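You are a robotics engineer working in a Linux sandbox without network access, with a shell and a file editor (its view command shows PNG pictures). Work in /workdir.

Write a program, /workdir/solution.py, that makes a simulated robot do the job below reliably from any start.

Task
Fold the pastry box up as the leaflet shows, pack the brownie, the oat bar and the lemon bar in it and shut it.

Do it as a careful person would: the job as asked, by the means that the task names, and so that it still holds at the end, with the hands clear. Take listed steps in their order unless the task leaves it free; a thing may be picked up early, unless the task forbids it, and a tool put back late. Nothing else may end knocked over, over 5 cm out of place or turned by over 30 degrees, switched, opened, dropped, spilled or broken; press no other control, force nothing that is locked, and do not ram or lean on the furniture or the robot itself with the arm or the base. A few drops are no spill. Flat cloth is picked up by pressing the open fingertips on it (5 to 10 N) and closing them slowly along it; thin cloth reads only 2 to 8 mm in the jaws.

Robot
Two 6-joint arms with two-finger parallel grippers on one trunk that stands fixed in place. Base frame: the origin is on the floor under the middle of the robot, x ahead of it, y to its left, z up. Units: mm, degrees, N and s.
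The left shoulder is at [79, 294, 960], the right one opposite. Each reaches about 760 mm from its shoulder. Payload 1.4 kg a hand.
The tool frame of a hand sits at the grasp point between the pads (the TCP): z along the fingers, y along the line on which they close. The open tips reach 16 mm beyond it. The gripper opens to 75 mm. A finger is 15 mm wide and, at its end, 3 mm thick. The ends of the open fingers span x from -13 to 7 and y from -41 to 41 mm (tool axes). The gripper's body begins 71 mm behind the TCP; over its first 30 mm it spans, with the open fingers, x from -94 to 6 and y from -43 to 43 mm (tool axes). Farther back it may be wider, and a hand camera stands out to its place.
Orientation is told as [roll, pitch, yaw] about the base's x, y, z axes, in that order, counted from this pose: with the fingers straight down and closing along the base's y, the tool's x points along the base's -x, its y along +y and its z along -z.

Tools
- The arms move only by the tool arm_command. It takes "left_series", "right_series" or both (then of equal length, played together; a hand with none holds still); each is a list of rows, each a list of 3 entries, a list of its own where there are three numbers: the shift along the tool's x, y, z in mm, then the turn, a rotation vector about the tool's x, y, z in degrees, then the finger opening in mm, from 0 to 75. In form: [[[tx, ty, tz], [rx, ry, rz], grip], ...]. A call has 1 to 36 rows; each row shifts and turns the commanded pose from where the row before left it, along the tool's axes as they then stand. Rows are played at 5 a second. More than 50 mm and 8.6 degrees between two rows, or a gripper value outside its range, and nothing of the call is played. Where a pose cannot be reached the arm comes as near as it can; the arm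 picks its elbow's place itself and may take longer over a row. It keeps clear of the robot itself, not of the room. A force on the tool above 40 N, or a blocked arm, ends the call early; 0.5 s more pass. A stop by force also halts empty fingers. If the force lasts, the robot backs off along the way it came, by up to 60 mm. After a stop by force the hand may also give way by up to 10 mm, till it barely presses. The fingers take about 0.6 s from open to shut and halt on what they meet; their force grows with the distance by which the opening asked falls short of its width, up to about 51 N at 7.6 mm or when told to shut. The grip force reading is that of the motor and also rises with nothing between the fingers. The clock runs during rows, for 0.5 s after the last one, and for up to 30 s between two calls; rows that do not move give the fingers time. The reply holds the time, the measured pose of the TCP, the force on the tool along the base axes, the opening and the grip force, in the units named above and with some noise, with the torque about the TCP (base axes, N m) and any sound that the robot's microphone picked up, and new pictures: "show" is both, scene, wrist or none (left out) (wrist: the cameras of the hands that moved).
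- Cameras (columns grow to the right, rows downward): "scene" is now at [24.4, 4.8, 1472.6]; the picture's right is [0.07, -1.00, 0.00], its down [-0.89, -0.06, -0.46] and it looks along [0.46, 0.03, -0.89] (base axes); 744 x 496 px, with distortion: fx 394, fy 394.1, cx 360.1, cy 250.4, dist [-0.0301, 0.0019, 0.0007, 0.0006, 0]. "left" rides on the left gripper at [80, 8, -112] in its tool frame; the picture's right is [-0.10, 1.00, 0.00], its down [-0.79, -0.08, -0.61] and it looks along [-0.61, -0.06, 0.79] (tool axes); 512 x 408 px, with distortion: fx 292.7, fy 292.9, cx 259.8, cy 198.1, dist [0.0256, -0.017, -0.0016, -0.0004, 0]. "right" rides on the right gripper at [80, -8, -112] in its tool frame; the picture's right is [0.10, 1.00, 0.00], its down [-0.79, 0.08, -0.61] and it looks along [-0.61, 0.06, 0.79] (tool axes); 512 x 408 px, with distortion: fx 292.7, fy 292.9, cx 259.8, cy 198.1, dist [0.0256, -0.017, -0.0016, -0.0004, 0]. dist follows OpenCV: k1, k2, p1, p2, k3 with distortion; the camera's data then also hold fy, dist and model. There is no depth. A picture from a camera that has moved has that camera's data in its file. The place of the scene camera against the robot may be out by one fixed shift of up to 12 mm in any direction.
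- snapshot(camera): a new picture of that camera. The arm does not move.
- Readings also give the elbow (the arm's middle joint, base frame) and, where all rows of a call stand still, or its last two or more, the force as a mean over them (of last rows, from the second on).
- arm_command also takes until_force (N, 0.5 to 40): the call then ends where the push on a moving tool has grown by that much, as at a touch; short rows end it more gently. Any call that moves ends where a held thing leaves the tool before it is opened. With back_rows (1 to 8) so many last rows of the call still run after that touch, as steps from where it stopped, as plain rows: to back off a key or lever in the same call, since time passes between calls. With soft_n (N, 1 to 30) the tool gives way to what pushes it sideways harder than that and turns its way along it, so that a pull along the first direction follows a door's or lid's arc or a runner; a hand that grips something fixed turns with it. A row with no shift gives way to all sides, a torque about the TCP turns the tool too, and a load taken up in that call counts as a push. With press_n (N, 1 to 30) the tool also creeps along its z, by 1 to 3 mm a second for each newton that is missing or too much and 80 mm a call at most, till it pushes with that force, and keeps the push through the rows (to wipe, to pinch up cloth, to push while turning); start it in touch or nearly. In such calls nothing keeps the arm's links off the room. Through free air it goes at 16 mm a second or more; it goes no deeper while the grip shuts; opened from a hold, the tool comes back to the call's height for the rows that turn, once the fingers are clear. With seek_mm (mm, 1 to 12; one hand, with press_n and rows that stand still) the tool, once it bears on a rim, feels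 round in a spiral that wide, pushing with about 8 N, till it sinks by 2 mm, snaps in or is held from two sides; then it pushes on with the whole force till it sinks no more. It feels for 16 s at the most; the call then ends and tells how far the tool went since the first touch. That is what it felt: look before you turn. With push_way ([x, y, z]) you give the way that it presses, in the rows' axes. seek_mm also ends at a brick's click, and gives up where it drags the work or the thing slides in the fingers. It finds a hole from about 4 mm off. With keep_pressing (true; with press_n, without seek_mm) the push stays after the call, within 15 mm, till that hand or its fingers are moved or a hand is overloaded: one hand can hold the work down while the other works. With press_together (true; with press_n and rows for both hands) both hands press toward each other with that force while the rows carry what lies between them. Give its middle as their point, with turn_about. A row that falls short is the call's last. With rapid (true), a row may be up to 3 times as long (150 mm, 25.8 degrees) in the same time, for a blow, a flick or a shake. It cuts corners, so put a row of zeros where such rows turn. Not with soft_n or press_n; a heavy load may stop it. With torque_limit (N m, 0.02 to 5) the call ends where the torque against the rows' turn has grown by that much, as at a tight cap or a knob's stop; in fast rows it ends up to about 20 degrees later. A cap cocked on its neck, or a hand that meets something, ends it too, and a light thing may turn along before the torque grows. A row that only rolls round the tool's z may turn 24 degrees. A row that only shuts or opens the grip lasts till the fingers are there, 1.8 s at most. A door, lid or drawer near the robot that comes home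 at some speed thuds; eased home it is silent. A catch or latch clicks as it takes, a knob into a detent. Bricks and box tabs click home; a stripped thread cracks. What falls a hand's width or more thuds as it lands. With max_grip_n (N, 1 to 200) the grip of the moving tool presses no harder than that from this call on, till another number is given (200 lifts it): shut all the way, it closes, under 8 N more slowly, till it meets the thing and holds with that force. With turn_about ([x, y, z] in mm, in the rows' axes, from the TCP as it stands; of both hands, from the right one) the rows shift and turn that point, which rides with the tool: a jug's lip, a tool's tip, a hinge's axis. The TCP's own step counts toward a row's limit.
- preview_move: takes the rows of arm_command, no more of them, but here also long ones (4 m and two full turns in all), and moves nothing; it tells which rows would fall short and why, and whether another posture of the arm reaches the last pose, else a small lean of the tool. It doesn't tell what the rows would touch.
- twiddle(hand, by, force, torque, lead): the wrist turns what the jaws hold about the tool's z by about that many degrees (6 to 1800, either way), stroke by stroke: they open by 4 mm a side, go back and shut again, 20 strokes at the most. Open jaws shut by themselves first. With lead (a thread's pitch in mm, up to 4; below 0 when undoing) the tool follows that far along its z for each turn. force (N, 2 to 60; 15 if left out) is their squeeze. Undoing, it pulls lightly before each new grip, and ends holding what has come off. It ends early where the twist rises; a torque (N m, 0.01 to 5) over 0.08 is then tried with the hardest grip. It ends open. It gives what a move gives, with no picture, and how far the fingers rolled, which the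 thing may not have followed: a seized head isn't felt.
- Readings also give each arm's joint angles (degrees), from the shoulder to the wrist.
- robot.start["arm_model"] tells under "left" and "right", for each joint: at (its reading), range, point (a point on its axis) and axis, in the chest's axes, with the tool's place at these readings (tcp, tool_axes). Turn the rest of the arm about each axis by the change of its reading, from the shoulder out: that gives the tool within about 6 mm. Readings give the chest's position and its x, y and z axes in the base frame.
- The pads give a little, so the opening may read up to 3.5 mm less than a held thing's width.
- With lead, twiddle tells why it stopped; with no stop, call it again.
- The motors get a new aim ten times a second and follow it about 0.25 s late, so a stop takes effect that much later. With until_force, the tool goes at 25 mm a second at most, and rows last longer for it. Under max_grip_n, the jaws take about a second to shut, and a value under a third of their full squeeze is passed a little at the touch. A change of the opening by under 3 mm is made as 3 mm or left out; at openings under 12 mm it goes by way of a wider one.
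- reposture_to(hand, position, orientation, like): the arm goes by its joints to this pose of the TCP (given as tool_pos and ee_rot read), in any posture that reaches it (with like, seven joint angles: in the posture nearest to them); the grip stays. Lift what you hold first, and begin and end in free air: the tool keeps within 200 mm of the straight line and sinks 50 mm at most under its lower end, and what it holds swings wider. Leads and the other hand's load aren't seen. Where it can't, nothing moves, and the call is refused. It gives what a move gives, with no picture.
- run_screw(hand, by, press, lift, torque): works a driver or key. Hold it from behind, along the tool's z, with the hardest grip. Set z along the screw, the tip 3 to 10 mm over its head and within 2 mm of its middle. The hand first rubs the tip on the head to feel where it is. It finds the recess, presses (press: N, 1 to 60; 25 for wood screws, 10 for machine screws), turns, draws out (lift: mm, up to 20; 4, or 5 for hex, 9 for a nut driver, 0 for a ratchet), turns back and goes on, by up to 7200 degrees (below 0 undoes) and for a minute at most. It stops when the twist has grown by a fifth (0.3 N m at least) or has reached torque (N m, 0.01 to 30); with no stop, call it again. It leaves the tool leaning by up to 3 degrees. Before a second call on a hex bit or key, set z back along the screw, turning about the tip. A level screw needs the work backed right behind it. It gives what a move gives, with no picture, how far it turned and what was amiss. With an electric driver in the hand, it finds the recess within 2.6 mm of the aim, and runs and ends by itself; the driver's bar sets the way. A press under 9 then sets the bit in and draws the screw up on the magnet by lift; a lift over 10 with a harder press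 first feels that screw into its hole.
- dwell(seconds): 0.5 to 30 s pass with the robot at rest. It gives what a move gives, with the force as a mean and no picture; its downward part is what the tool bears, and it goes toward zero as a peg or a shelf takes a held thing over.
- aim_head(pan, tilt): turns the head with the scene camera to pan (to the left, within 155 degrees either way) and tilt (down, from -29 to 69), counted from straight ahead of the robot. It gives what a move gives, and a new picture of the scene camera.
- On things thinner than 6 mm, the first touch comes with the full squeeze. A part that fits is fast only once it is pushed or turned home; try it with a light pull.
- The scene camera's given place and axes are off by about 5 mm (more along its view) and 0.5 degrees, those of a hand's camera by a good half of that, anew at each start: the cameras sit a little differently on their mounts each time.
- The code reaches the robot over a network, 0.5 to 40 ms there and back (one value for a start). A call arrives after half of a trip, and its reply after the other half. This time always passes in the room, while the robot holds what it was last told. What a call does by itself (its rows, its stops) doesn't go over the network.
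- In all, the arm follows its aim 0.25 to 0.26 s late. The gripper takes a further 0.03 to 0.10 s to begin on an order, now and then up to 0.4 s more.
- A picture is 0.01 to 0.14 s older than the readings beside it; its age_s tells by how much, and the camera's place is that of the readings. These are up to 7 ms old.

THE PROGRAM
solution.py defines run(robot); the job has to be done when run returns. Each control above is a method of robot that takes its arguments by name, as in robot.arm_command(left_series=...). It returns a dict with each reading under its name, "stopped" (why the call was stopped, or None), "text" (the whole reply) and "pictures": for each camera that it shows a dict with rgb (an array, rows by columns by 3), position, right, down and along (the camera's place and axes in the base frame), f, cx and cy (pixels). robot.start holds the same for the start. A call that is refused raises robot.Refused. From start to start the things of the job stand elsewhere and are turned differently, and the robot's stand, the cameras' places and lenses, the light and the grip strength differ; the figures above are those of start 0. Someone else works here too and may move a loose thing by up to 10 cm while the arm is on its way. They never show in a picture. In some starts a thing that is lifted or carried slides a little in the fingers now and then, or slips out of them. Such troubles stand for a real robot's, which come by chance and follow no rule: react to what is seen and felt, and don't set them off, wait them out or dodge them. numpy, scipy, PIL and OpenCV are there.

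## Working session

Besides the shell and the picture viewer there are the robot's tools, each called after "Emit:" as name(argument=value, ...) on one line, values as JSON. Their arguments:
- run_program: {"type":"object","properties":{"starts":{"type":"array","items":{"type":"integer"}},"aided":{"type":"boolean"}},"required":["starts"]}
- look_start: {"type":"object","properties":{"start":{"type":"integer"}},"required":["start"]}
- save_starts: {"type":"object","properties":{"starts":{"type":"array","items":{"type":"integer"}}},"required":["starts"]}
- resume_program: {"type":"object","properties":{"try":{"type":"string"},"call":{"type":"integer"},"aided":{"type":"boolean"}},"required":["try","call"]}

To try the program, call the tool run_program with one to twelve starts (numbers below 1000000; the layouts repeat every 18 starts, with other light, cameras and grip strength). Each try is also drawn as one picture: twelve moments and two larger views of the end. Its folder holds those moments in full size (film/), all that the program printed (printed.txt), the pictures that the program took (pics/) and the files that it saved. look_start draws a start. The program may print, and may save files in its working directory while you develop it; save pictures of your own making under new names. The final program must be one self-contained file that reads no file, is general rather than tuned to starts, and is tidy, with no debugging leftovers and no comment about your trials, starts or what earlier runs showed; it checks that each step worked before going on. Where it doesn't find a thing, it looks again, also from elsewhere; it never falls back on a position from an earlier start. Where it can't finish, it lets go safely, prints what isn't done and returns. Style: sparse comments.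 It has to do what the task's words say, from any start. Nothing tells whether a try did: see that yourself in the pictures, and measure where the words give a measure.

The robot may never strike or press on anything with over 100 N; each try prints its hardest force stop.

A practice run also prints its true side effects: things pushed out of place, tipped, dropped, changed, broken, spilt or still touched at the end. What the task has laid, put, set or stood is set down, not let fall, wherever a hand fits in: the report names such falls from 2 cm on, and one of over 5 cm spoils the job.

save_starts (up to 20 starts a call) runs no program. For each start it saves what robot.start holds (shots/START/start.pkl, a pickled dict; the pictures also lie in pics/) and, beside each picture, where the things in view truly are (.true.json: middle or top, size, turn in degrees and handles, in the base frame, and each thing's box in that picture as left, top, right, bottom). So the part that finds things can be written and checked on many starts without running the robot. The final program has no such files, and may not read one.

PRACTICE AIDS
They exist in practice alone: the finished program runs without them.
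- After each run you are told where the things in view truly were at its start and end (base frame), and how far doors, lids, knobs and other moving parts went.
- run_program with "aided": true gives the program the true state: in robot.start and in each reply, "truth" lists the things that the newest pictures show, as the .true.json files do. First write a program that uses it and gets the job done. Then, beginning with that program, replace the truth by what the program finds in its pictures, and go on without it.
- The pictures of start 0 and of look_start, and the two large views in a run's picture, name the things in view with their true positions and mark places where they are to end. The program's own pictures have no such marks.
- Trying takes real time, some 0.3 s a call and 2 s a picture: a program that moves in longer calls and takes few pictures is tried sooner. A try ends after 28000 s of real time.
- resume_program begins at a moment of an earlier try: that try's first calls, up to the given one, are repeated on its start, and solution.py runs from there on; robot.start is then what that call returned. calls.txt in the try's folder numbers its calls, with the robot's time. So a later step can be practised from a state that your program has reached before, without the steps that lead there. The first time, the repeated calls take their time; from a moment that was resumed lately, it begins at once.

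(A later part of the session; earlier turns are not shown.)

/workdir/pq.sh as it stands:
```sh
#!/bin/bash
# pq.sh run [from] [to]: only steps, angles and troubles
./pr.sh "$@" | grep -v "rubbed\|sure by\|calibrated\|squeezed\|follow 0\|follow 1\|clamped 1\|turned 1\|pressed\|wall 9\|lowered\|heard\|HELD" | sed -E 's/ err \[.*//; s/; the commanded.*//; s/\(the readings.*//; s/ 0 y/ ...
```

```bash
cd /workdir && cat pr.sh && ./pq.sh 105_start37 | tail -60
```

```text
#!/bin/bash
# pr.sh run [from] [to]: compact log
awk -v a=${2:-0} -v b=${3:-99999} '{ if (match($0,/\[[0-9]+\]/)) n=substr($0,RSTART+1,RLENGTH-2)+0; if (n>=a && n<=b) print }' runs/$1*/full.txt | grep -v "cake \|clamped 2\.\|turned 2\.\|left the tool\|wall 8\.[6-8]" | sed -E 's/observe \([^)]*\)/obs/; s/ +/ /g' | cut -c1-170
[54] carry brownie right (554.0 -211.6 y29.4) (477.1 -204.4 y26.1) [-12.1 -0.9 9. ] 55.0
[56] close brownie (558.9 -211.0 y29.2) [4.9 0.5 0. ] 0.7 1.0 true [ 541. -214.] -152.0
[60] gripped 48.6 3.1
[65] Pinch far side left [30. -1. 58.] 25.0
[76] pinched 27.0 False 46.5
[82] obs 438/440 far side 8>7 (7)
[82] Pinch far side left [30. -1. 58.] 25.0
[101] pinched 58.0 True 49.0
[109] obs 430/438 far side 34>34 (37)
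[109] Fold far side left [ 0. 1. 12.] 8.3
[131] obs 449/455 far side 85>87 (88)
[131] Pinch near side left [60. -1. 48.] 6.6
[146] pinched 43.0 True 51.4
[154] obs 417/451 near side 20>21 (23)
[154] Pinch near side left [60. -1. 40.] 11.4
[169] pinched 35.0 True 46.5
[177] obs 374/441 near side 28>29 (33)
[177] place 2 16 17.9 5 (345.1 184.3 y83.8)
[177] slide 45 (343.3 197.4 y28.3) 15.0
[199] obs 256/267 far side 87>88 (88)
[199] slide 45 (314.3 182.9 y71.1) 11.1
[219] obs 13/198 far side 88>88 (88)
[220] obs 210/217 far side 88>89 (88)
[220] slide 40 (345.1 184.3 y83.8) 11.5
[240] obs 39/206 far side 89>89 (88)
[241] obs 197/197 far side 89>91 (88)
[241] slide 16 (345.1 184.3 y83.8) 11.5
[257] obs 204/206 far side 91>91 (88)
[304] Pinch near side left [ 0. 1. 58.] 12.3
[312] pinched 7.0 False 34.6
[318] obs 303/323 near side 29>35 (33)
[318] Fold near side left [ 0. 1. -12.] 11.6
[342] obs 387/412 near side 85>86 (88)
[342] place 8 14 18.6 4 (363.4 169.1 y-6.3)
[342] TROUBLE found no free way
[343] place 8 14 24.0 6 (383.6 143.4 y-9.2)
[343] TROUBLE found no free way
[344] place 9 14 11.6 1 (354.1 49.0 y-6.1)
[344] TROUBLE found no free way
[345] place 9 14 11.8 1 (376.0 106.6 y-13.6)
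[345] TROUBLE found no free way
[346] place 9 14 20.2 1 (365.2 94.3 y-7.1)
[346] TROUBLE found no free way
[347] place 8 14 10.8 5 (358.8 161.0 y-4.2)
[347] TROUBLE found no free way
GAVE UP enough
final {'front': 0, 'top': 0, 'inner': 0, 'back': 0, 'lid': 0, 'flap': 0, 'near side': 88, 'near front ear': -14, 'near back e
```

```bash
cd /workdir && cat src/h_cakes.py
```

```text
# ---------------------------------------------------------------- moving the cakes

# Pitch, the toe's height (the camera under the hand has to clear the table), its depth past the cake's end, and cost.
STANCES = np.array([(33, 5, 18, 16), (44, 5, 18, 17.5), (50, 5, 14, 18), (55, 9, 11, 19), (57, 12.5, 11, 22), (59, 16, 11, 25),
                    (57, 12.5, 6, 36), (59, 16, 6, 39)])


def grasps(name, rough):
    """Poses of a hand that holds a cake, in the cake's frame, and their costs.

    Pitch adds to the reach; rough grasps add more by taking the cake at its near end, askew or lengthwise.
    """
    def by_its_end(yaws, across, along, skews):
        stances = STANCES[STANCES[:, 1] < height - 7]
        yaw, stance, skew = combinations(yaws, range(len(stances)), skews).T
        pitch, low, depth, cost = stances[stance.astype(int)].T
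        s, c = sind(abs(skew)), cosd(skew)
        x = depth + (across * s - along * c) / 2
        y = np.sign(skew) * (across / c + 2 * x * s / c - along * s - across * c) / 4
        return turn(Z, yaw - skew) @ tip_at(vec(x, y, low), 0, pitch, point=TOE), cost + abs(skew) / 3

    length, width, height = CAKES[name]
    yaws = range(0, 360, 90 if length == width else 180)
    yaw, pitch = combinations(yaws, (0, 12, 24, 33, 41)).T
    found = [(turn(Z, yaw) @ tip_at(vec(0.35 * pitch - 11, 0, 4.5), 0, pitch, point=TOE), pitch / 8)]
    if rough:
        found.append(by_its_end(yaws, width, length, np.linspace(-1, 1, 5) * (18 if length == width else 28)))
    if rough and width < length < 72:
        poses, cost = by_its_end((90, 270), length, width, [0])
        found.append((poses, cost + 14))
    return [np.concatenate(column) for column in zip(*found)]


def squared(grip):
    """A grasp once the jaws have turned the cake square between them."""
    T = turn(Z, -wrap(yaw_of(grip), 90)) @ grip
    return T @ move(0, -(origin(T) * T[..., :3, 1]).sum(-1), 0)


def span(name, grip):
    return abs(squared(grip)[..., :3, 1]) @ CAKES[name]


def way_in(name, grip, rows=(4, 3, 3, 3)):
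    """A path to a grasp: from above, or along the table where the cake hardly fits between the jaws."""
    above, low, behind = through([(35, 35, 24), (13, 4, 24), (4, 0, 18), (1, 0, 7), (0, 0, 0)], rows)
    along = low[:, None] * Z + behind[:, None] * unit(grip[..., None, :3, 0] * (1, 1, 0))
    return frame(np.where(span(name, grip)[..., None, None] > 65, along, above[:, None] * Z)) @ grip[..., None, :, :]


def cake_points(name, T):
    return apply(T, combinations((-0.5, -0.17, 0.17, 0.5), (-0.5, 0, 0.5), (0.3, 1)) * CAKES[name])


def slots(name):
    """Places for a cake in the tray, clear of the lid's wings and flap, and their costs: corners are best."""
    x, y, yaw = combinations(np.linspace(-1, 1, 13), np.linspace(-1, 1, 13), (0, 90, 180, 270)).T
    play = (76, 74) - np.where(yaw[:, None] % 180 == 0, CAKES[name][:2], CAKES[name][1::-1]) / 2
    return move(x * play[:, 0], 6 + y * play[:, 1], CARD) @ turn(Z, yaw), ((1 - abs(vec(x, y))) * play).sum(1) / 3


def sweeps(side, name, cake):
    """Strokes with the flat of the shut fingers, where the cake goes once it lies flush with them, and their costs."""
    options = combinations((1, -1), range(-10, 46, 11), (15, 25, 35), (0, 15, 30, 45), (35, 50, 65, 90, 120))
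    way, swivel, beyond, bend, length = options.T[..., None]
    yaw = heading(side, origin(cake)) + way * (swivel + bend * np.linspace(0, 1, 16))
    along, ahead = vec(cosd(yaw), sind(yaw), 0), vec(-way * sind(yaw), way * cosd(yaw), 0)
    turned = yaw - yaw[:, :1] + wrap(yaw[:, :1] - yaw_of(cake), 90)
    R = turn(Z, yaw_of(cake) + turned)
    corners = cake_points(name, cake) - origin(cake)
    first = corners[(ahead[:, 0] @ corners.T).argmin(1), None]
    start = origin(cake) + beyond[..., None] * along[:, :1] + ((first * ahead[:, :1]).sum(-1, keepdims=True) - 9) * ahead[:, :1]
    steps = (cosd(22) * ahead - sind(22) * along) * length[..., None] / 15
    tips = start + np.cumsum(steps, 1) - steps[:, :1]
    centres = tips - (beyond[..., None] - 4) * along + abs(ahead[:, :1] @ R[:, 0, :3, :3]) @ CAKES[name][:, None] / 2 * ahead
    # Only the fingers' last 30 mm are low enough to push, and a cake turns by about a degree for each millimetre.
    doubt = (abs(beyond - (first * along[:, :1]).sum(-1) - 16) - 14).clip(0) + (abs(turned[:, -1:]) - 1.1 * (length - 9)).clip(0)
    return frame(tips + 6 * Z) @ attitude(yaw, 65) @ turn(Z, 90 * way) @ frame(-TOE), frame(centres) @ R, (length / 8 + doubt)[:, 0]


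def footprint(P):
    """Points taken down onto the table and thinned out."""
    return np.unique((P.reshape(-1, 3) * (1, 1, 0) / 10).round(), axis=0) * 10 + TABLE * Z


class Carrier(Surveyor):
    """Moves cakes out of the way and into the box."""

    def cake_room(self, name, T):
        """How far a cake at T keeps from the standing card and the other cakes."""
        card = surface(self.angles, 16)
        points = [apply(self.box, card[card[:, 2] > 8]), [(0, 0, 0)]]
        points += [cake_points(other, pose) for other, pose in self.all_cakes().items() if other != name]
        return cake_block(name, T).distance(np.vstack(points)).min(-1)

    def grasp_margins(self, side, name, T, grips, spare=75):
        """For each place of a cake and each grasp, how much room the hand has with its jaws so much wider than the cake."""
        poses = T[:, None, None] @ way_in(name, grips, 1)[:, (0, 1, 4), :]
        if T[0, 2, 3] > TABLE + 1:
            poses = up(vec(30, 12, 0)) @ poses
        opening = np.minimum(span(name, grips) + spare, 75)[:, None]
        return np.minimum(self.margin(side, poses, opening, self.box, self.angles, [name]).min(-1), 15)

    def best_move(self, name, targets, cost):
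        """The hand and the grasp for taking a cake to one of the targets, and that target."""
        parking = len(targets) and targets[0, 2, 3] < TABLE + 1
        grips, effort = grasps(name, rough=parking)
        effort = effort + self.whim(len(effort))
        room = np.minimum(1.5 * self.cake_room(name, targets) - 6, 15)
        best = np.argsort(cost - 1.5 * room + 1000 * (room <= 0))[:min(1200, (room > 0).sum())]
        targets, cost, room = targets[best], cost[best], room[best]
        moves = []
        for side in SIDE:
            pick = self.grasp_margins(side, name, self.cakes[name][None], grips)[0]
            for i in np.argsort(effort - pick + 1000 * (pick <= 0))[:min(8, (pick > 0).sum(), len(targets))]:
                margin = np.minimum(self.grasp_margins(side, name, targets, squared(grips[i:i + 1]), 12)[:, 0], room)
                score = np.where(margin > 5 * parking, 1.5 * margin + pick[i] - cost - effort[i], -np.inf)
                moves.append((score.max(), side, grips[i], targets[score.argmax()]))
        best = max(moves, key=lambda found: found[0], default=[-np.inf])
        return best[1:] if np.isfinite(best[0]) else None

    def free_places(self, name, reserved):
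        """Other places on the table for a cake, and their distances from the box and from the reserved points."""
        u, v, yaw = combinations(range(-480, 500, 24), range(55, 420, 24), range(0, 180, 30)).T
        T, now = self.table @ move(u, v, 0) @ turn(Z, yaw), self.cakes[name]
        other = (norm(origin(T) - origin(now)) > 25) | (abs(wrap(yaw_of(T) - yaw_of(now), 90)) > 20)
        T = T[other & (norm(origin(T) - (150, 0, TABLE)) < 620) & (self.room_gap(origin(T)[:, None] + 20 * Z, 0) > 50)]
        taken = footprint(np.vstack([reserved, apply(self.box, surface(self.angles))]))
        gap = np.concatenate([cake_block(name, part).distance(taken).min(-1) for part in np.array_split(T, 10)])
        T, gap = T[gap > 26], gap[gap > 26]
        return join(T, T @ turn(Z, 180)), np.tile(gap, 2)

    def park(self, name, reserved=np.zeros((0, 3)), onward=None):
        """Sets a cake down clear of the reserved points, where it is easy to take up and on to one of the onward places.

        A cake that can't be taken has its way cleared or is raked instead. Tells whether any of this could be done.
        """
        T, gap = self.free_places(name, reserved)
        grips, effort = (a[1::2] for a in grasps(name, False))
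        handy = []
        for side in SIDE:
            margins = self.grasp_margins(side, name, T[:len(T) // 2], grips)
            if onward is not None:
                margins = np.minimum(margins, self.grasp_margins(side, name, onward, grips, 12).max(0, initial=-60))
            handy.append((margins - effort).max(1))
        cost = norm(origin(T) - origin(self.cakes[name])) / 25 - np.minimum(gap, 110 if len(reserved) else 50) / 4
        cost -= np.tile(np.max(handy, 0).clip(-60), 2) * (0.5 if onward is None else 2)
        if self.carry(name, T, cost):
            return True
        centre, order = origin(self.cakes[name]), self.nearest_first()
        for fan in (0, 45):
            bearing, swivel, distance = combinations([heading(side, centre) for side in SIDE], np.linspace(-fan, fan, 11), range(60, 250, 20)).T
            lanes = centre - vec(distance * cosd(bearing + swivel), distance * sind(bearing + swivel), 0)
            for other in order[:order.index(name)]:
                if cake_block(other, self.cakes[other]).distance(lanes).min() < 18:
                    return self.park(other, np.vstack([reserved, lanes]))
            if self.rake(name):
                return True
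        return False

    def far_off(self, name):
        grips = self.cakes[name] @ grasps(name, False)[0]
        return max(self.margin(side, grips, 75, touch=[name]).max() for side in SIDE) < -15

    def nearest_first(self):
        return sorted(self.cakes, key=lambda name: norm(origin(self.cakes[name])[:2]))

    def pack(self, name):
        """Packs a cake or brings it nearer to that; tells whether it could."""
        places, cost = slots(name)
        places = self.box @ places
        if not self.carry(name, places, cost):
            return self.park(name, onward=places[self.cake_room(name, places) > 4])
        self.packed[name] = inv(self.box) @ self.cakes.pop(name)
        self.observe()
        return True

    def table_shade(self, view, centre):
        ring = centre + lattice(range(-120, 121, 8), range(-120, 121, 8))
        shades = shade_at(view, ring[view.sees(ring)])
        shades = shades[shades[:, 0] > np.median(shades[:, 0]) - 0.7]
        return np.median(shades[shades[:, 1] <= np.percentile(shades[:, 1], 35)], 0)

    def come_to(self, side, name, T, opening):
        """Takes a hand to T and finds the cake anew with its camera."""
        self.stand_aside(OTHER[side], avoid=self.hands[side].spheres(T, opening))
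        self.fly(side, T, opening)
        view, before = self.look(side), self.cakes[name]
        cake, shown, seen = self.trace(view, name, self.table_shade(view, origin(before)), before, (8, 8, 30))
        self.note('close', name, cake, origin(cake) - origin(before), shown, seen, view)
        if seen > 0.25:
            self.cakes[name] = cake
            if shown < 0.4 * seen:
                self.lose(name)
                raise Moved(f'the {name} has been moved')

    def strokes(self, name, cake):
        """The strokes that can be made at a cake there, best first: score, hand, path and where the cake goes."""
        grips, effort = grasps(name, True)
        card, found = apply(self.box, surface(self.angles, 16)), []

        def room(cakes):
            gaps = self.cake_room(name, cakes), cake_block(name, cakes).distance(card).min(-1)
            return np.min([*gaps, self.room_gap(origin(cakes)[..., None, :] + 20 * Z, 40), self.inland(origin(cakes)) - 45], 0)

        for side in SIDE:
            paths, cakes, cost = sweeps(side, name, cake)
            poses = join(up(30) @ paths[:, :1], paths[:, ::3], up(35) @ back_off(paths[:, -1:], 22))
            margin = self.margin(side, poses, 0, self.box, self.angles, [name]).min(1).clip(None, 10)
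            for i in np.flatnonzero((margin > 1) & (cost < 30)):
                if room(cakes[i, 5::5]).min() > min(10, room(cake) - 4):
                    then = max((self.grasp_margins(hand, name, cakes[i, -1:], grips) - effort / 2).max() for hand in SIDE)
                    found.append((margin[i] + then - cost[i], side, paths[i], cakes[i, -1]))
        return sorted(found, key=lambda stroke: -stroke[0])

    def rake(self, name):
        """Sweeps a cake that no hand can take to a better place; tells whether there was a way to."""
        strokes = self.strokes(name, self.cakes[name])[:10]
        if not strokes:
            return False
        scores = [stroke[0] for stroke in strokes]
        if scores[0] < -5:  # it takes a second stroke
            scores = [max([then[0] for then in self.strokes(name, cake)] + [score - 20]) for score, _, _, cake in strokes]
        score, side, path, cake = strokes[np.argmax(scores - self.whim(len(scores)))]
        self.note('rake', name, side, self.cakes[name], cake, score)
        before = origin(self.cakes[name])
        self.come_to(side, name, up(30) @ path[0], 0)
        shift = origin(self.cakes[name]) - before
        if norm(shift) < 14:
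            path, self.busy[side] = frame(shift) @ path, None
            self.go(side, join(up(vec(20, 12, 6, 2)) @ path[0], path, path[-1]))
            self.cakes[name] = cake
            self.go(side, up(vec(0, 2, 10, 20, 35)) @ path[-1] @ move(vec(-4, -8, -10, -10, -10), 0, vec(0, -2, -8, -14, -22)))
            del self.busy[side]
            self.lose(name)
            self.seek_cakes()
        return True

    def carry(self, name, targets, cost):
        """Takes a cake to the best of the targets; tells whether it could reach one."""
        for _ in range(4):
            found = self.best_move(name, targets, cost)
            if found is None:
                return False
            side, grip, target = found
            planned = self.cakes[name] @ grip
            self.note('carry', name, side, self.cakes[name], target, apply(grip, TOE), np.degrees(np.arccos(-grip[2, 2])))
            self.stand_aside(OTHER[side], avoid=self.hands[side].spheres(line(planned, up(60) @ target @ grip, 60, 30), 75))
            self.come_to(side, name, self.cakes[name] @ way_in(name, grip)[0], 75)
            T = self.cakes[name] @ grip
            if max(apart(T, planned)) < 12 and self.grasp_margins(side, name, self.cakes[name][None], grip[None]).min() > -3:
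                break
        else:
            raise Failed(f'cannot get hold of the {name}')
        self.busy[side] = None
        self.go(side, self.cakes[name] @ way_in(name, grip))
        # A hard bar stops the jaws; a soft cake hardly does, and would be dented if they shut any farther.
        for force in (3, 4) if name == 'oat bar' else (5, 6):
            self.go(side, T, [span(name, grip) - 0.12 * CAKES[name][1]] * 12, max_grip_n=force)
            self.note('gripped', self.opening(side), self.squeeze(side))
            if self.squeeze(side) > 2:
                break
        self.load = side, name, squared(grip)
        if not self.holds_cake():
            raise Failed(f'missed the {name}')
        self.go(side, up(vec(3, 8, 14, 18)) @ T, carrying=True)
        self.set_down(target)
        return True

    def set_down(self, target):
        side, name, grip = self.load
        lift = 70 if target[2, 3] > TABLE + 1 else 18
        self.fly(side, up(lift) @ target @ grip)
        self.go(side, up(np.r_[np.arange(lift, 8, -8), 5, 2, 0, -1, -1]) @ target @ grip, carrying=True)
        self.note('lowered', self.opening(side))
        if not self.holds_cake():
            raise Slipped(f'lost the {name}')
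        self.set_grip(side, self.opening(side) + 14, 4)
        self.cakes[name], self.load = target, None
        self.go(side, up(np.linspace(4, max(lift, 35), 6)) @ target @ grip)
        del self.busy[side]

    def holds_cake(self):
        return self.squeeze(self.load[0]) > 1.1

    def load_margin(self, T):
        """How much room the carried cake has with the hand at T."""
        _, name, grip = self.load
        cake = T @ inv(grip)
        P = cake_points(name, cake)
        return 2 * np.min([self.cake_room(name, cake), self.room_gap(P, 0), CHEST.distance(P).min(-1), P[..., 2].min(-1) - TABLE - 11], 0)
```

```bash
cd /workdir && ./pq.sh 105_start38 | cut -c1-115 | tail -95
```

```text
[78] Pinch far side left [30. -1. 58.] 6.7
[89] pinched 27.0 True 51.3
[95] obs 246/247 far side 10>10 (12)
[95] Pinch near side left [-60. 1. 58.] 5.0
[107] pinched 23.0 False 48.3
[113] obs 256/256 near side 5>8 (6)
[113] place 8 18 11.4 3 (369.1 209.3 y72.6)
[113] carry lemon bar left (574.3 161.2 y18.3) (481.0 -122.4 y-44.0) [0.5 0. 4.5] 33.0
[116] close lemon bar (574.1 161.2 y16.1) [-0.1 -0.1 0. ] 0.9 1.0 true [585. 156.] 17.0
[118] gripped 40.1 3.1
[123] slide 24 (369.1 209.3 y72.6) 11.5
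[171] Pinch far side left [-30. -1. 58.] 25.0
[190] pinched 58.0 True 49.6
[198] obs 298/311 far side 36>36 (40)
[198] Fold far side left [ 0. -1. -12.] 25.0
[218] obs 328/329 far side 85>90 (88)
[218] Pinch near side left [ 0. 1. 58.] 13.0
[238] pinched 58.0 True 50.3
[247] obs 305/312 near side 35>35 (37)
[247] Fold near side left [ 0. 1. -24.] 8.7
[269] obs 406/410 near side 85>85 (88)
[269] Pinch inner left [-10. -1. 58.] 10.9
[280] pinched 27.0 True 57.1
[286] obs 285/304 inner 10>10 (0)
 off: {'inner': '10/0'}
[286] Pinch inner left [-10. -1. 58.] 10.8
 [290] stopped row 6 (left hand): the force on the tool passed its limit at 46 N 
[291] TROUBLE stopped in row 6 (left hand): the force on the tool passed its limit at 46 N 
[297] obs 280/285 inner 10>-1 (0)
[297] Pinch inner left [-10. -1. 58.] 10.9
[309] pinched 28.0 True 56.4
[315] obs 294/301 inner 10>10 (0)
 off: {'inner': '10/0'}
[315] Pinch inner left [-10. -1. 58.] 10.1
[322] pinched 7.0 False 37.4
[326] obs 294/299 inner 10>5 (0)
[326] Pinch inner left [-10. -1. 58.] 11.2
[345] pinched 58.0 True 48.6
[353] obs 331/335 inner 32>32 (27)
[353] Ear far front ear left [ -1. 0. 110. 0.] 5.3
[374] obs 320/324 far front ear 62>62 (61) far side 90>89 (88)
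[374] Ear near front ear right [ 1. -24. 152. 0.] 9.7
[394] obs 393/423 near front ear 89>89 (88) near side 86>86 (88)
[394] Ear far back ear left [ -1. 12. 147. 0.] 10.1
[413] obs 301/322 far back ear 86>86 (86) far side 89>89 (88)
[413] place 2 11 17.6 8 (348.1 0.4 y7.3)
[413] carry oat bar left (393.5 -27.8 y26.7) (146.0 601.7 y166.0) [-11. 0. 4.5] 0.0
[417] close oat bar (396.0 -27.1 y30.6) [2.5 0.7 0. ] 0.8 1.0 true [406. -30.] 30.0
[419] gripped 44.9 5.5
[424] carry lemon bar left (481.0 -122.4 y-44.0) (10.9 565.4 y-164.0) [0.5 0. 4.5] 33.0
[428] close lemon bar (481.8 -118.4 y-41.6) [0.8 4. 0. ] 0.8 1.0 true [ 492. -118.] -43.0
[432] gripped 39.8 3.4
[438] carry brownie left (542.2 -27.7 y33.3) (697.2 135.9 y76.0) [-0. -3.3 4.5] 41.0
[441] close brownie (548.5 -28.5 y32.1) [ 6.3 -0.8 0. ] 0.8 1.0 true [563. -30.] 125.0
[443] gripped 49.6 4.2
[448] slide 45 (385.4 87.5 y36.4) 6.3
[471] obs 337/347 far side 89>88 (88) near side 86>86 (87)
[471] slide 38 (348.1 0.4 y7.3) 15.0
[491] obs 331/386 far side 88>88 (88) near side 86>87 (87)
[491] slide 8 (348.1 0.4 y7.3) 15.0
[509] obs 224/340 far side 88>81 (88) near side 87>87 (87)
[509] Ear far front ear right [ 1. -12. 147. 0.] 22.4
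[526] obs 336/403 far front ear 86>86 (86) far side 85>90 (88)
[526] Ear near back ear right [ -1. -12. 152. 14.] 6.1
[546] obs 417/489 near back ear 89>89 (89) near side 87>87 (88)
[546] place 3 9 20.3 24 (332.3 92.5 y32.7)
[546] slide 26 (332.3 92.5 y32.7) 15.0
[563] obs 277/332 far side 90>90 (88) near side 87>87 (88)
[563] Lift front wall right [0. 1. 0.] 20.2
[572] TROUBLE the inner did not stand up
[580] obs 252/297 front 0>-3 (0) top 0>5 (1) inner 22>32 (31) far front ear 86>85 (86) near front ear 89>89 (89)
[580] Lift front wall right [0. 1. 0.] 20.2
[589] TROUBLE the inner did not stand up
[597] obs 251/295 front -3>-4 (0) top 5>11 (1) inner 22>27 (31) far front ear 85>86 (86) near front ear 89>89 (89)
 off: {'top': '11/1'}
[597] place 0 10 25.0 981 (339.1 75.5 y30.1)
[597] TROUBLE found no place to fold the inner
 off: {'top': '11/1'}
[598] place 0 10 25.0 948 (339.0 75.5 y30.1)
[598] TROUBLE found no place to fold the inner
 off: {'top': '11/1'}
[599] place 0 10 25.0 1001 (339.1 75.5 y30.1)
[599] TROUBLE found no place to fold the inner
GAVE UP enough
final {'front': 0, 'top': 1, 'inner': 31, 'back': 0, 'lid': 0, 'flap': 0, 'near side': 88, 'near front ear': 89, 'n
```

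```bash
cd /workdir && ./pr.sh 105_start38 563 590 | cut -c1-150; echo ------; ./pq.sh 105_start40 | cut -c1-125 | tail -62
```

```text
[563] obs 277/332 far side 90>90 (88) near side 87>87 (88) err [-13.1 3.6 0. ]
[563] Lift front wall right [0. 1. 0.] 20.2
[567] follow 0.3 0.0 187 183
[572] squeezed 32.6
[572] TROUBLE the inner did not stand up
[580] obs 252/297 front 0>-3 (0) top 0>5 (1) inner 22>32 (31) far front ear 86>85 (86) near front ear 89>89 (89) err [-12.6 2.8 0.2]
[580] Lift front wall right [0. 1. 0.] 20.2
[584] follow 0.2 0.0 151 152
[589] squeezed 32.6
[589] TROUBLE the inner did not stand up
------
[66] close lemon bar (697.9 62.5 y67.7) [-4.3 -4.8 0. ] 0.9 1.0 true [698. 66.] -113.0
[70] gripped 62.8 2.6
[75] Pinch far side left [ 0. -1. 58.] 25.0
[85] pinched 19.0 False 46.8
[91] obs 366/397 far side 3>1 (0)
[91] Pinch far side left [ 0. -1. 58.] 25.0
[102] pinched 26.0 True 51.5
[110] obs 372/400 far side 10>10 (12)
[110] Pinch far side left [ 0. -1. 58.] 25.0
[129] pinched 58.0 True 49.1
[137] obs 361/388 far side 36>36 (40)
[137] Fold far side left [ 0. -1. 0.] 25.0
[157] obs 293/323 far side 85>89 (88)
[157] Pinch near side left [ 0. 1. 48.] 4.3
[171] pinched 27.0 False 48.4
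[177] obs 330/369 near side 8>10 (7)
[177] place 6 16 8.2 1 (354.3 175.0 y83.8)
[177] carry lemon bar left (627.7 140.0 y134.4) (644.4 122.8 y164.4) [-0.5 0. 4.5] 33.0
[179] close lemon bar (624.0 134.0 y133.3) [-3.6 -6. 0. ] 0.8 1.0 true [625. 138.] -46.0
[183] gripped 39.0 3.7
[188] slide 44 (354.3 175.0 y83.8) 11.5
[210] obs 190/195 far side 89>88 (88)
[210] slide 11 (354.3 175.0 y83.8) 11.5
[224] obs 197/206 far side 88>89 (88)
[254] Pinch near side left [ 0. 1. 58.] 21.4
[275] pinched 58.0 True 50.3
[283] obs 304/318 near side 36>37 (37)
[283] Fold near side left [ 0. 1. -12.] 12.0
[305] obs 389/424 near side 85>86 (88)
[305] place 4 14 11.5 1 (363.3 210.1 y56.6)
[305] slide 23 (363.3 210.1 y56.6) 11.2
[322] obs 272/275 far side 89>88 (87) near side 86>85 (88)
[322] slide 18 (363.3 210.1 y56.6) 11.5
[338] obs 269/273 far side 88>88 (87) near side 85>85 (88)
[338] Pinch inner left [-10. -1. 58.] 4.8
[350] pinched 27.0 True 49.9
[358] obs 364/371 inner 10>10 (12)
[358] place 4 14 11.5 1 (363.3 210.1 y56.6)
[358] Pinch inner left [-10. -1. 58.] 2.0
[379] pinched 58.0 False 44.1
[385] obs 345/364 inner 34>34 (36)
[385] Ear far front ear left [ -1. -12. 90. 0.] 13.2
[404] obs 333/334 far front ear 50>50 (49) far side 88>89 (88)
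[404] Ear near front ear right [ 1. -24. 152. 0.] 16.1
[425] obs 427/442 near front ear 89>89 (89) near side 86>86 (88)
[425] Ear far back ear left [ -1. 0. 152. 0.] 16.6
[443] obs 359/363 far back ear 89>89 (89) far side 89>89 (89)
[443] place 8 11 9.2 1 (412.8 -48.3 y28.5)
[443] carry brownie right (516.8 -110.9 y-6.3) (658.6 -131.9 y14.4) [0.5 0. 4.5] 33.0
[445] close brownie (518.5 -112.6 y-0.4) [ 1.7 -1.7 0. ] 0.9 1.0 true [ 517. -109.] -89.0
[449] gripped 48.0 3.4
[454] carry oat bar left (608.6 -46.5 y-15.6) (225.3 585.7 y-15.6) [-24.5 0. 5. ] 44.0
[461] close oat bar (599.4 -87.5 y-23.6) [ -9.2 -40.9 0. ] 0.3 1.0 true [ 616. -122.] -14.0
[461] TROUBLE the oat bar has been moved
[464] gone brownie (670.9 -130.6 y-3.6) 0.3 1.0
[472] TROUBLE cannot find the brownie
[480] TROUBLE cannot find the brownie
[488] TROUBLE cannot find the brownie
[496] TROUBLE cannot find the brownie
[504] TROUBLE cannot find the brownie
GAVE UP enough
final {'front': 0, 'top': 0, 'inner': 36, 'back': 0, 'lid': 0, 'flap': 0, 'near side': 88, 'near front ear': 89, 'near back e
```

```bash
cd /workdir && ./pq.sh 105_start42 | cut -c1-125 | grep -v "close \|gripped" | tail -150
```

```text
[77] Pinch near side left [-30. 1. 58.] 6.0
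[89] pinched 27.0 True 51.3
[97] obs 318/323 near side 10>12 (12)
[97] place 3 18 11.4 1 (356.6 -19.2 y-6.6)
[97] carry lemon bar right (446.3 -16.5 y-70.4) (590.2 -97.7 y165.2) [-3.3 0. 4.5] 41.0
[108] carry oat bar left (579.1 1.4 y-32.2) (606.8 21.1 y-74.8) [3.3 0. 4.5] 41.0
[119] slide 45 (330.9 129.6 y23.4) 12.5
[145] slide 45 (329.0 114.4 y20.6) 12.5
[168] slide 45 (356.3 -15.4 y-5.8) 15.0
[197] slide 45 (356.3 -15.5 y-5.8) 15.0
[226] slide 45 (356.6 -19.2 y-6.6) 15.0
[248] TROUBLE could not move the box into reach
[249] Pinch far side left [-60. -1. 58.] 25.0
[260] pinched 27.0 True 52.5
[268] obs 386/487 far side 10>10 (12)
[268] Pinch far side left [-60. -1. 58.] 25.0
[287] pinched 58.0 True 49.6
[295] obs 357/468 far side 36>36 (40)
[295] Fold far side left [-30. -1. 0.] 25.0
[318] obs 383/483 far side 85>89 (88)
[318] Pinch near side left [30. 1. 48.] 12.5
[331] pinched 31.0 True 51.0
[339] obs 357/468 near side 20>20 (22)
[339] Pinch near side left [30. 1. 48.] 12.4
[352] pinched 35.0 False 47.6
[358] obs 295/446 near side 25>25 (30)
[358] Pinch near side left [30. 1. 48.] 10.9
[365] pinched 7.0 False 36.2
[371] obs 359/475 near side 25>25 (31)
[371] Pinch near side left [30. 1. 48.] 13.3
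[377] pinched 7.0 False 44.7
[383] obs 357/479 near side 25>25 (31)
[383] Pinch near side left [30. 1. 48.] 13.0
[389] pinched 7.0 False 45.2
[395] obs 372/476 near side 25>25 (31)
[395] Pinch near side left [30. 1. 48.] 10.6
[405] pinched 11.0 False 35.1
[411] obs 372/476 near side 25>26 (31)
[411] Pinch near side left [30. 1. 48.] 14.9
[418] pinched 7.0 False 36.5
[424] obs 381/481 near side 26>25 (31)
[424] Pinch near side left [30. 1. 48.] 14.6
[431] pinched 7.0 False 36.8
[437] obs 381/478 near side 25>25 (31)
[437] Pinch near side left [30. 1. 48.] 14.4
[446] pinched 7.0 False 36.2
[452] obs 385/482 near side 25>25 (31)
[452] Pinch near side left [30. 1. 40.] 19.0
[459] pinched 7.0 False 37.1
[465] obs 388/484 near side 25>26 (31)
[465] Pinch near side left [30. 1. 40.] 21.8
[471] pinched 7.0 False 44.1
[477] obs 391/486 near side 26>25 (31)
[477] Pinch near side left [30. 1. 40.] 22.5
[483] pinched 7.0 False 44.4
[489] obs 391/486 near side 25>24 (31)
[489] Pinch near side left [30. 1. 40.] 22.0
[499] pinched 19.0 False 35.1
[505] obs 361/474 near side 24>29 (34)
[505] Pinch near side left [30. 1. 40.] 25.0
[512] pinched 7.0 False 33.9
[518] obs 394/495 near side 29>28 (34)
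[518] Pinch near side left [30. 1. 40.] 25.0
[524] pinched 0 False 35.7
[531] place 5 15 8.6 1 (369.2 176.6 y60.2)
[531] carry lemon bar left (590.2 -97.7 y165.2) (113.0 579.7 y-164.8) [17. -0. 5.] 44.0
[543] carry brownie left (594.1 110.7 y4.7) (28.2 562.5 y105.2) [-0. -0.5 4.5] 33.0
[546] carry brownie left (599.3 103.7 y-5.7) (28.2 562.5 y105.2) [2.8 0.5 5. ] 33.0
[558] carry oat bar left (606.8 21.1 y-74.8) (-56.5 511.3 y45.2) [3.3 0. 4.5] 41.0
[569] slide 45 (411.2 123.5 y52.6) 13.8
[591] obs 39/278 far side 89>90 (87)
[592] obs 271/280 far side 89>88 (87)
[592] slide 27 (369.2 176.6 y60.2) 13.8
[616] obs 268/279 far side 88>87 (87)
[616] slide 10 (369.2 176.6 y60.2) 13.8
[637] obs 266/275 far side 87>87 (87)
[637] slide 9 (369.2 176.6 y60.2) 13.8
[658] obs 265/276 far side 87>87 (87)
[658] slide 9 (369.2 176.6 y60.2) 13.8
[679] obs 262/275 far side 87>88 (87)
[679] TROUBLE could not move the box into reach
[680] place 3 15 12.8 4 (359.4 136.8 y81.5)
[680] slide 26 (359.4 136.8 y81.5) 12.5
[698] obs 188/189 far side 88>87 (87)
[698] slide 7 (359.4 136.8 y81.5) 12.5
[715] obs 188/191 far side 87>88 (87)
[744] Fold near side left [-60. 1. 0.] 12.6
[767] obs 372/390 near side 85>88 (88)
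[767] place 9 14 8.6 1 (376.8 67.8 y11.5)
[767] slide 45 (381.8 78.8 y28.7) 3.6
[789] obs 56/363 far side 88>87 (87) near side 88>88 (85)
[790] obs 340/343 far side 88>88 (87) near side 88>88 (85)
[790] slide 31 (376.8 67.8 y11.5) 13.8
[813] obs 58/409 far side 88>88 (87) near side 88>88 (85)
[814] obs 386/388 far side 88>88 (87) near side 88>88 (85)
[814] slide 11 (376.8 67.8 y11.5) 15.0
[829] obs 370/376 far side 88>87 (87) near side 88>88 (85)
[829] Pinch inner right [20. 1. 40.] 25.0
[844] pinched 40.0 True 49.6
[854] obs 457/466 inner 18>18 (16)
[854] Pinch inner right [20. 1. 40.] 25.0
[868] pinched 37.0 True 47.6
[876] obs 455/463 inner 28>28 (30)
[876] Pinch inner right [20. 1. 40.] 25.0
[882] pinched 7.0 False 41.8
[886] obs 397/403 inner 28>33 (30)
[886] Ear near front ear right [ 1. 0. 152. 14.] 25.0
[906] obs 476/491 near front ear 89>89 (89) near side 88>88 (88)
[906] Ear far back ear left [ -1. 0. 147. 0.] 25.0
[925] obs 432/437 far back ear 86>86 (86) far side 87>89 (88)
[925] Ear near back ear left [ 1. 0. 70. 0.] 23.0
[945] obs 462/473 near back ear 37>37 (37) near side 88>88 (88)
[945] place 2 11 15.0 4 (376.8 67.0 y64.6)
[945] slide 41 (376.8 67.0 y64.6) 12.6
[966] obs 331/333 far side 89>89 (88) near side 88>88 (88)
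[966] slide 10 (376.8 67.0 y64.6) 12.6
[983] obs 328/329 far side 89>89 (88) near side 88>88 (88)
[983] Ear far front ear left [ -1. -12. 90. 0.] 23.1
[1004] obs 391/402 far front ear 50>50 (50) far side 89>89 (89)
[1004] Ear far front ear left [ 1. 0. 152. 14.] 13.0
[1025] obs 368/377 far front ear 89>89 (89) far side 89>89 (89)
[1025] Ear near back ear left [ 1. 0. 147. 0.] 7.4
[1045] obs 356/367 near back ear 86>86 (86) near side 88>88 (88)
[1045] place 5 9 10.0 1 (381.1 63.7 y17.7)
[1045] slide 36 (381.1 63.7 y17.7) 3.7
[1065] obs 21/391 far side 89>89 (89) near side 88>88 (88)
[1066] obs 346/348 far side 89>89 (89) near side 88>88 (88)
[1066] slide 24 (381.1 63.7 y17.7) 15.0
[1085] obs 369/372 far side 89>89 (88) near side 88>88 (88)
[1085] slide 7 (381.1 63.7 y17.7) 15.0
[1104] obs 379/383 far side 89>89 (88) near side 88>88 (88)
[1104] Lift front wall right [20. 1. 0.] 25.0
[1125] obs 417/423 front 41>45 (46)
[1125] Lock inner wall right [72. 1. 18.] 18.6
[1154] TROUBLE something is caught in the right hand
[1162] TROUBLE something is caught in the right hand
[1170] TROUBLE something is caught in the right hand
 [1177] stopped row 1 (right hand): the force on the tool passed its limit at 40 N 
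[1178] TROUBLE stopped in row 1 (right hand): the force on the tool passed its limit at 40 N 
GAVE UP enough
final {'front': 53, 'top': 45, 'inner': 74, 'back': 0, 'lid': 0, 'flap': 0, 'near side': 88, 'near front ear': 88, 'near back
```

```bash
cd /workdir && ./pr.sh 105_start42 1125 1180 | cut -c1-150 | head -40;  ./pr.sh 105_start42 119 249 | cut -c1-150; echo -----;  ./pq.sh 105_start65 | cut -c1-125 | grep -v "gripped" | tail -125
```

```text
[1125] obs 417/423 front 41>45 (46) err [-2.5 1.4 -0.3]
[1125] Lock inner wall right [72. 1. 18.] 18.6
[1129] follow 0.1 0.0 282 283
[1136] pressed (12, 26) 25.8 
[1139] pressed (20, 6) 9.0 
[1140] pressed (28, 19) 19.1 
[1141] pressed (20, 6) 9.3 
 [1142] heard click, click
[1142] pressed (29, 14) 14.2 click, click
[1143] pressed (0, 24) 24.1 click, click
[1154] TROUBLE something is caught in the right hand
[1162] TROUBLE something is caught in the right hand
[1170] TROUBLE something is caught in the right hand
 [1177] stopped row 1 (right hand): the force on the tool passed its limit at 40 N (the readings are from after the stop); 
[1178] TROUBLE stopped in row 1 (right hand): the force on the tool passed its limit at 40 N (the readings are from after the stop); the commanded pos
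GAVE UP enough
final {'front': 53, 'top': 45, 'inner': 74, 'back': 0, 'lid': 0, 'flap': 0, 'near side': 88, 'near front ear': 88, 'near back ear': 86, 'near wing': 0
[119] slide 45 (330.9 129.6 0 y23.4) 12.5
[140] rubbed {left=14.0 right=14.0} {left=148.6 right=201.5}
[144] obs 5/207 err [ 9.2 -153. -32.7]
[145] obs 214/219 err [-2.3 1.5 -0.1]
[145] slide 45 (329.0 114.4 0 y20.6) 12.5
 [146] HELD left 198.7 51.7 q [-21.5 14.9 138.1 25.2 88.9 -40.3] dq [-49.9 0.9 4. 1.4 5.3 1.3] tip [261.1 407. 766.3] chest 36 45.0 F [-0.1, -0.9, -0.
 [150] HELD right 44.2 1.9 q [47.7 58.9 64.6 26.6 89. -1. ] dq [ 0.4 23.3 -45.6 23.9 -0.4 -0.3] tip [443.1 124.5 766.1] chest 35 160.0 F [0.5, 0.1, 2.
[162] rubbed {left=5.9 right=10.8} {left=-1.7 right=-0.3}
[167] obs 29/214 err [-24.4 -36.2 -7.7]
[168] obs 244/245 err [-2.3 1.6 0.3]
[168] slide 45 (356.3 -15.4 0 y-5.8) 15.0
[188] rubbed {left=14.0 right=14.0} {left=230.3 right=104.6}
 [192] HELD left 243.3 45.6 q [-10.9 11.1 99.9 67. 88.8 1.4] dq [-50.4 -28.8 24.1 9.1 5.9 -5.4] tip [340.3 349.1 929.7] chest 0 181.0 F [0.6, 0.8, 1.4
 [194] HELD right 116.1 8.3 q [19.3 15.3 95.3 70.5 89.6 -1.5] dq [ 14.5 19.2 -23.3 6.6 -1.4 6.6] tip [ 333.1 -204.3 928.9] chest 0 175.0 F [2.6, 1.3, 
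[196] obs 9/379 err [ 12.7 -161.1 -33.9]
[197] obs 259/260 err [-2.4 1. 0.3]
[197] slide 45 (356.3 -15.5 0 y-5.8) 15.0
[217] rubbed {left=14.0 right=14.0} {left=229.6 right=116.1}
 [221] HELD left 243.4 45.2 q [-10.9 11.1 99.9 67. 88.8 1.4] dq [-50.1 -28.9 24.9 8.6 6.1 -5.5] tip [340.3 349.1 929.7] chest 0 181.0 F [0.7, -0.2, 0.
 [223] HELD right 115.9 8.4 q [19.3 15.3 95.3 70.5 89.6 -1.5] dq [ 14.6 19.2 -23.2 6.7 -1.3 6.6] tip [ 333.1 -204.3 928.9] chest 0 175.0 F [2.3, 1.8, 
[225] obs 10/373 err [ 10.1 -159.1 -34.2]
[226] obs 261/262 err [-3.1 1.7 0.4]
[226] slide 45 (356.6 -19.2 0 y-6.6) 15.0
[242] rubbed {left=9.2 right=7.5} {left=-0.5 right=-3.5}
[247] obs 58/343 err [-21.3 -42.4 -13.5]
[248] obs 272/341 err [-2.7 0.8 0. ]
[248] TROUBLE could not move the box into reach
[249] obs 272/341 err [-2.7 0.8 0. ]
[249] Pinch far side left [-60. -1. 58.] 25.0
-----
[54] carry oat bar left (652.1 -14.1 y-64.6) (634.7 99.8 y-16.7) [-28.5 0. 5. ] 50.0
[56] close oat bar (644.6 -16.7 y-66.2) [-7.5 -2.6 0. ] 0.8 1.0 true [645. -12.] -67.0
[63] carry lemon bar left (721.3 160.9 y71.8) (620.3 185.2 y43.3) [ 0. 11.5 9. ] 55.0
[65] close lemon bar (715.3 156.7 y73.3) [-6. -4.2 0. ] 0.8 1.0 true [715. 154.] 72.0
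[74] Pinch far side left [ 0. -1. 58.] 25.0
[88] pinched 27.0 False 45.9
[94] obs 299/317 far side 8>7 (6)
[94] Pinch far side left [ 0. -1. 58.] 25.0
[113] pinched 58.0 True 50.5
[121] obs 303/319 far side 34>34 (34)
[121] Fold far side left [ 0. -1. 0.] 25.0
[142] obs 296/315 far side 85>89 (88)
[142] place 6 16 8.9 1 (337.7 234.6 y81.3)
[142] slide 33 (337.7 234.6 y81.3) 11.5
[162] obs 195/196 far side 89>89 (88)
[162] slide 9 (337.7 234.6 y81.3) 12.5
[180] obs 181/183 far side 89>89 (88)
[210] Pinch near side left [ 0. 1. 58.] 11.3
[223] pinched 27.0 False 46.3
[229] obs 295/305 near side 8>9 (7)
[229] Pinch near side left [ 0. 1. 58.] 9.4
[249] pinched 58.0 True 50.8
[258] obs 296/304 near side 35>36 (36)
[258] Fold near side left [ 0. 1. -24.] 7.1
[280] obs 356/396 near side 85>88 (88)
[280] Pinch inner left [-10. -1. 58.] 6.9
[291] pinched 27.0 True 51.1
[297] obs 286/290 inner 10>10 (11)
[297] Pinch inner left [-10. -1. 58.] 8.0
[316] pinched 58.0 True 48.6
[324] obs 330/333 inner 36>36 (32)
[324] Ear near front ear right [ 1. -24. 152. 14.] 8.0
[344] obs 405/434 near front ear 89>89 (88) near side 88>88 (88)
[344] Ear far back ear left [ -1. 12. 147. 0.] 8.0
[363] obs 307/314 far back ear 86>86 (86) far side 89>89 (89)
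[363] place 2 11 25.0 24 (361.4 4.6 y5.0)
[363] carry brownie right (553.0 -68.1 y-3.8) (661.4 -138.7 y-106.7) [0. 3.3 4.5] 41.0
[365] close brownie (551.2 -57.8 y-0.5) [-1.8 10.3 0. ] 0.7 1.0 true [556. -71.] -90.0
[374] carry oat bar left (634.7 99.8 y-16.7) (258.5 569.7 y-16.7) [0.5 0. 4.5] 33.0
[378] close oat bar (630.7 102.2 y-17.6) [-4. 2.3 0. ] 0.8 1.0 true [630. 99.] -17.0
[385] carry lemon bar left (620.3 185.2 y43.3) (156.7 572.8 y163.3) [0.5 0. 4.5] 33.0
[387] close lemon bar (620.1 186.5 y43.8) [-0.1 1.3 0. ] 0.8 1.0 true [623. 183.] 43.0
[396] slide 30 (389.6 141.1 y56.7) 6.0
 [402] stopped row 33 (right hand): the force on the tool passed its limit at 47 N 
[403] TROUBLE stopped in row 33 (right hand): the force on the tool passed its limit at 47 N 
[409] Ear far front ear left [ -1. -12. 90. 0.] 8.0
[427] obs 331/335 far front ear 50>50 (49) far side 89>90 (89)
[427] place 5 11 24.0 8 (400.7 -24.1 y30.9)
[427] slide 13 (361.7 189.6 y81.9) 12.5
 [432] stopped row 30 (right hand): the force on the tool passed its limit at 44 N 
[433] TROUBLE stopped in row 30 (right hand): the force on the tool passed its limit at 44 N 
 off: {'near side': '88/78'}
[439] place 5 11 25.0 8 (396.1 -17.1 y37.0)
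[439] slide 13 (360.4 191.9 y83.0) 12.5
 [444] stopped row 33 (right hand): the force on the tool passed its limit at 42 N 
[445] TROUBLE stopped in row 33 (right hand): the force on the tool passed its limit at 42 N 
 off: {'near side': '88/75'}
[451] place 11 11 8.0 1 (426.5 -22.4 y26.2)
[451] slide 30 (396.1 141.3 y59.1) 2.6
[471] obs 283/320 far side 90>89 (88) near side 88>88 (75)
[471] slide 45 (422.3 0.3 y30.8) 12.5
[491] obs 361/377 far side 89>90 (88) near side 88>88 (75)
[491] slide 20 (426.5 -22.4 y26.2) 15.0
[507] obs 301/396 far side 90>83 (88) near side 88>88 (75)
[507] slide 5 (426.5 -22.4 y26.2) 15.0
[522] obs 335/398 far side 83>88 (88) near side 88>88 (75)
[522] slide 3 (426.5 -22.4 y26.2) 15.0
[538] obs 329/391 far side 88>88 (88) near side 88>88 (75)
[538] TROUBLE could not move the box into reach
 off: {'near side': '88/75'}
[539] Ear near back ear right [ -1. -24. 152. 0.] 13.7
[559] obs 479/541 near back ear 89>89 (89) near side 88>88 (88)
[559] place 4 10 24.1 11 (376.1 2.7 y35.8)
[559] slide 15 (376.1 2.7 y35.8) 15.0
[577] obs 259/360 far side 88>89 (88) near side 88>88 (88)
[577] Ear far front ear right [ 1. -24. 152. 0.] 25.0
[594] obs 256/358 far front ear 89>89 (89) far side 89>89 (89)
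[594] Lift front wall right [0. 1. 0.] 23.8
 [605] stopped row 20 (left hand): the force on the tool passed its limit at 40 N 
[606] TROUBLE stopped in row 20 (left hand): the force on the tool passed its limit at 40 N 
[614] obs 239/338 front 0>-2 (-0) top 0>7 (1) inner 36>42 (39) far front ear 89>92 (89) near front ear 89>89 (88)
[614] Lift front wall right [0. 1. 0.] 25.0
[636] obs 328/424 front 41>49 (48)
[636] Lock inner wall right [72. 1. 22.] 22.8
[658] Seat front wall right [ 0. 90. 0.] 25.0
[663] seated 6.0 26.4
[668] place 6 6 11.8 5 (488.8 89.2 y40.4)
[668] drag right 29 29 (488.8 89.2 y40.4)
[677] Raise back wall left [ 0. -1. 0.] 24.2
[694] obs 498/576 back 37>39 (38) lid 8>6 (8)
[694] Wing near wing left [ 12. 0. 160.] 25.0
[714] obs 721/741 back 39>37 (37) lid 6>7 (7) near wing 89>89 (93)
[714] Seat front wall right [-30. 90. -12.] 25.0
[719] seated 11.0 42.3
[724] obs 691/717 back 37>39 (37) lid 7>4 (7)
[724] Wing far wing left [ 12. 0. 156.] 7.6
[742] obs 683/729 back 39>39 (37) lid 4>5 (8) far wing 86>87 (88)
[742] Flap flap left [ 30. -1. -24. 0.3] 25.0
[762] obs 561/584 back 17>9 (37) flap 77>79 (76)
 off: {'back': '9/37'}
[762] Raise back wall left [ 0. -1. 0.] 11.5
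[779] obs 521/625 back 37>38 (38) lid 8>8 (8)
[779] Seat front wall right [-30. 90. -12.] 25.0
[784] seated 12.1 43.0
[789] obs 703/741 back 38>37 (38) lid 8>9 (8)
[789] carry lemon bar left (156.7 572.8 y163.3) (453.0 84.3 3 y37.7) [-11. 0. 4.5] 0.0
[791] close lemon bar (156.7 574.0 y162.4) [-0. 1.2 0. ] 0.7 1.0 true [163. 568.] 163.0
[801] obs 413/414 back 37>36 (38) lid 9>10 (8)
[801] carry oat bar left (258.5 569.7 y-16.7) (507.0 27.6 3 y37.7) [-2.6 0. 4.5] 24.0
[804] close oat bar (257.4 569.4 y-15.8) [-1. -0.3 0. ] 0.9 1.0 true [258. 566.] -17.0
[814] obs 524/554 back 36>38 (38) lid 10>8 (8)
[814] carry brownie right (661.4 -138.7 y-106.7) (513.5 126.1 3 y-52.1) [0. 3.3 4.5] 41.0
[816] close brownie (657.5 -138.3 y-105.1) [-3.9 0.4 0. ] 0.8 1.0 true [ 656. -140.] 163.0
[824] TROUBLE lost the brownie
GAVE UP enough
final {'front': 90, 'top': 89, 'inner': 90, 'back': 38, 'lid': 8, 'flap': 76, 'near side': 89, 'near front ear': 90, 'near ba
```

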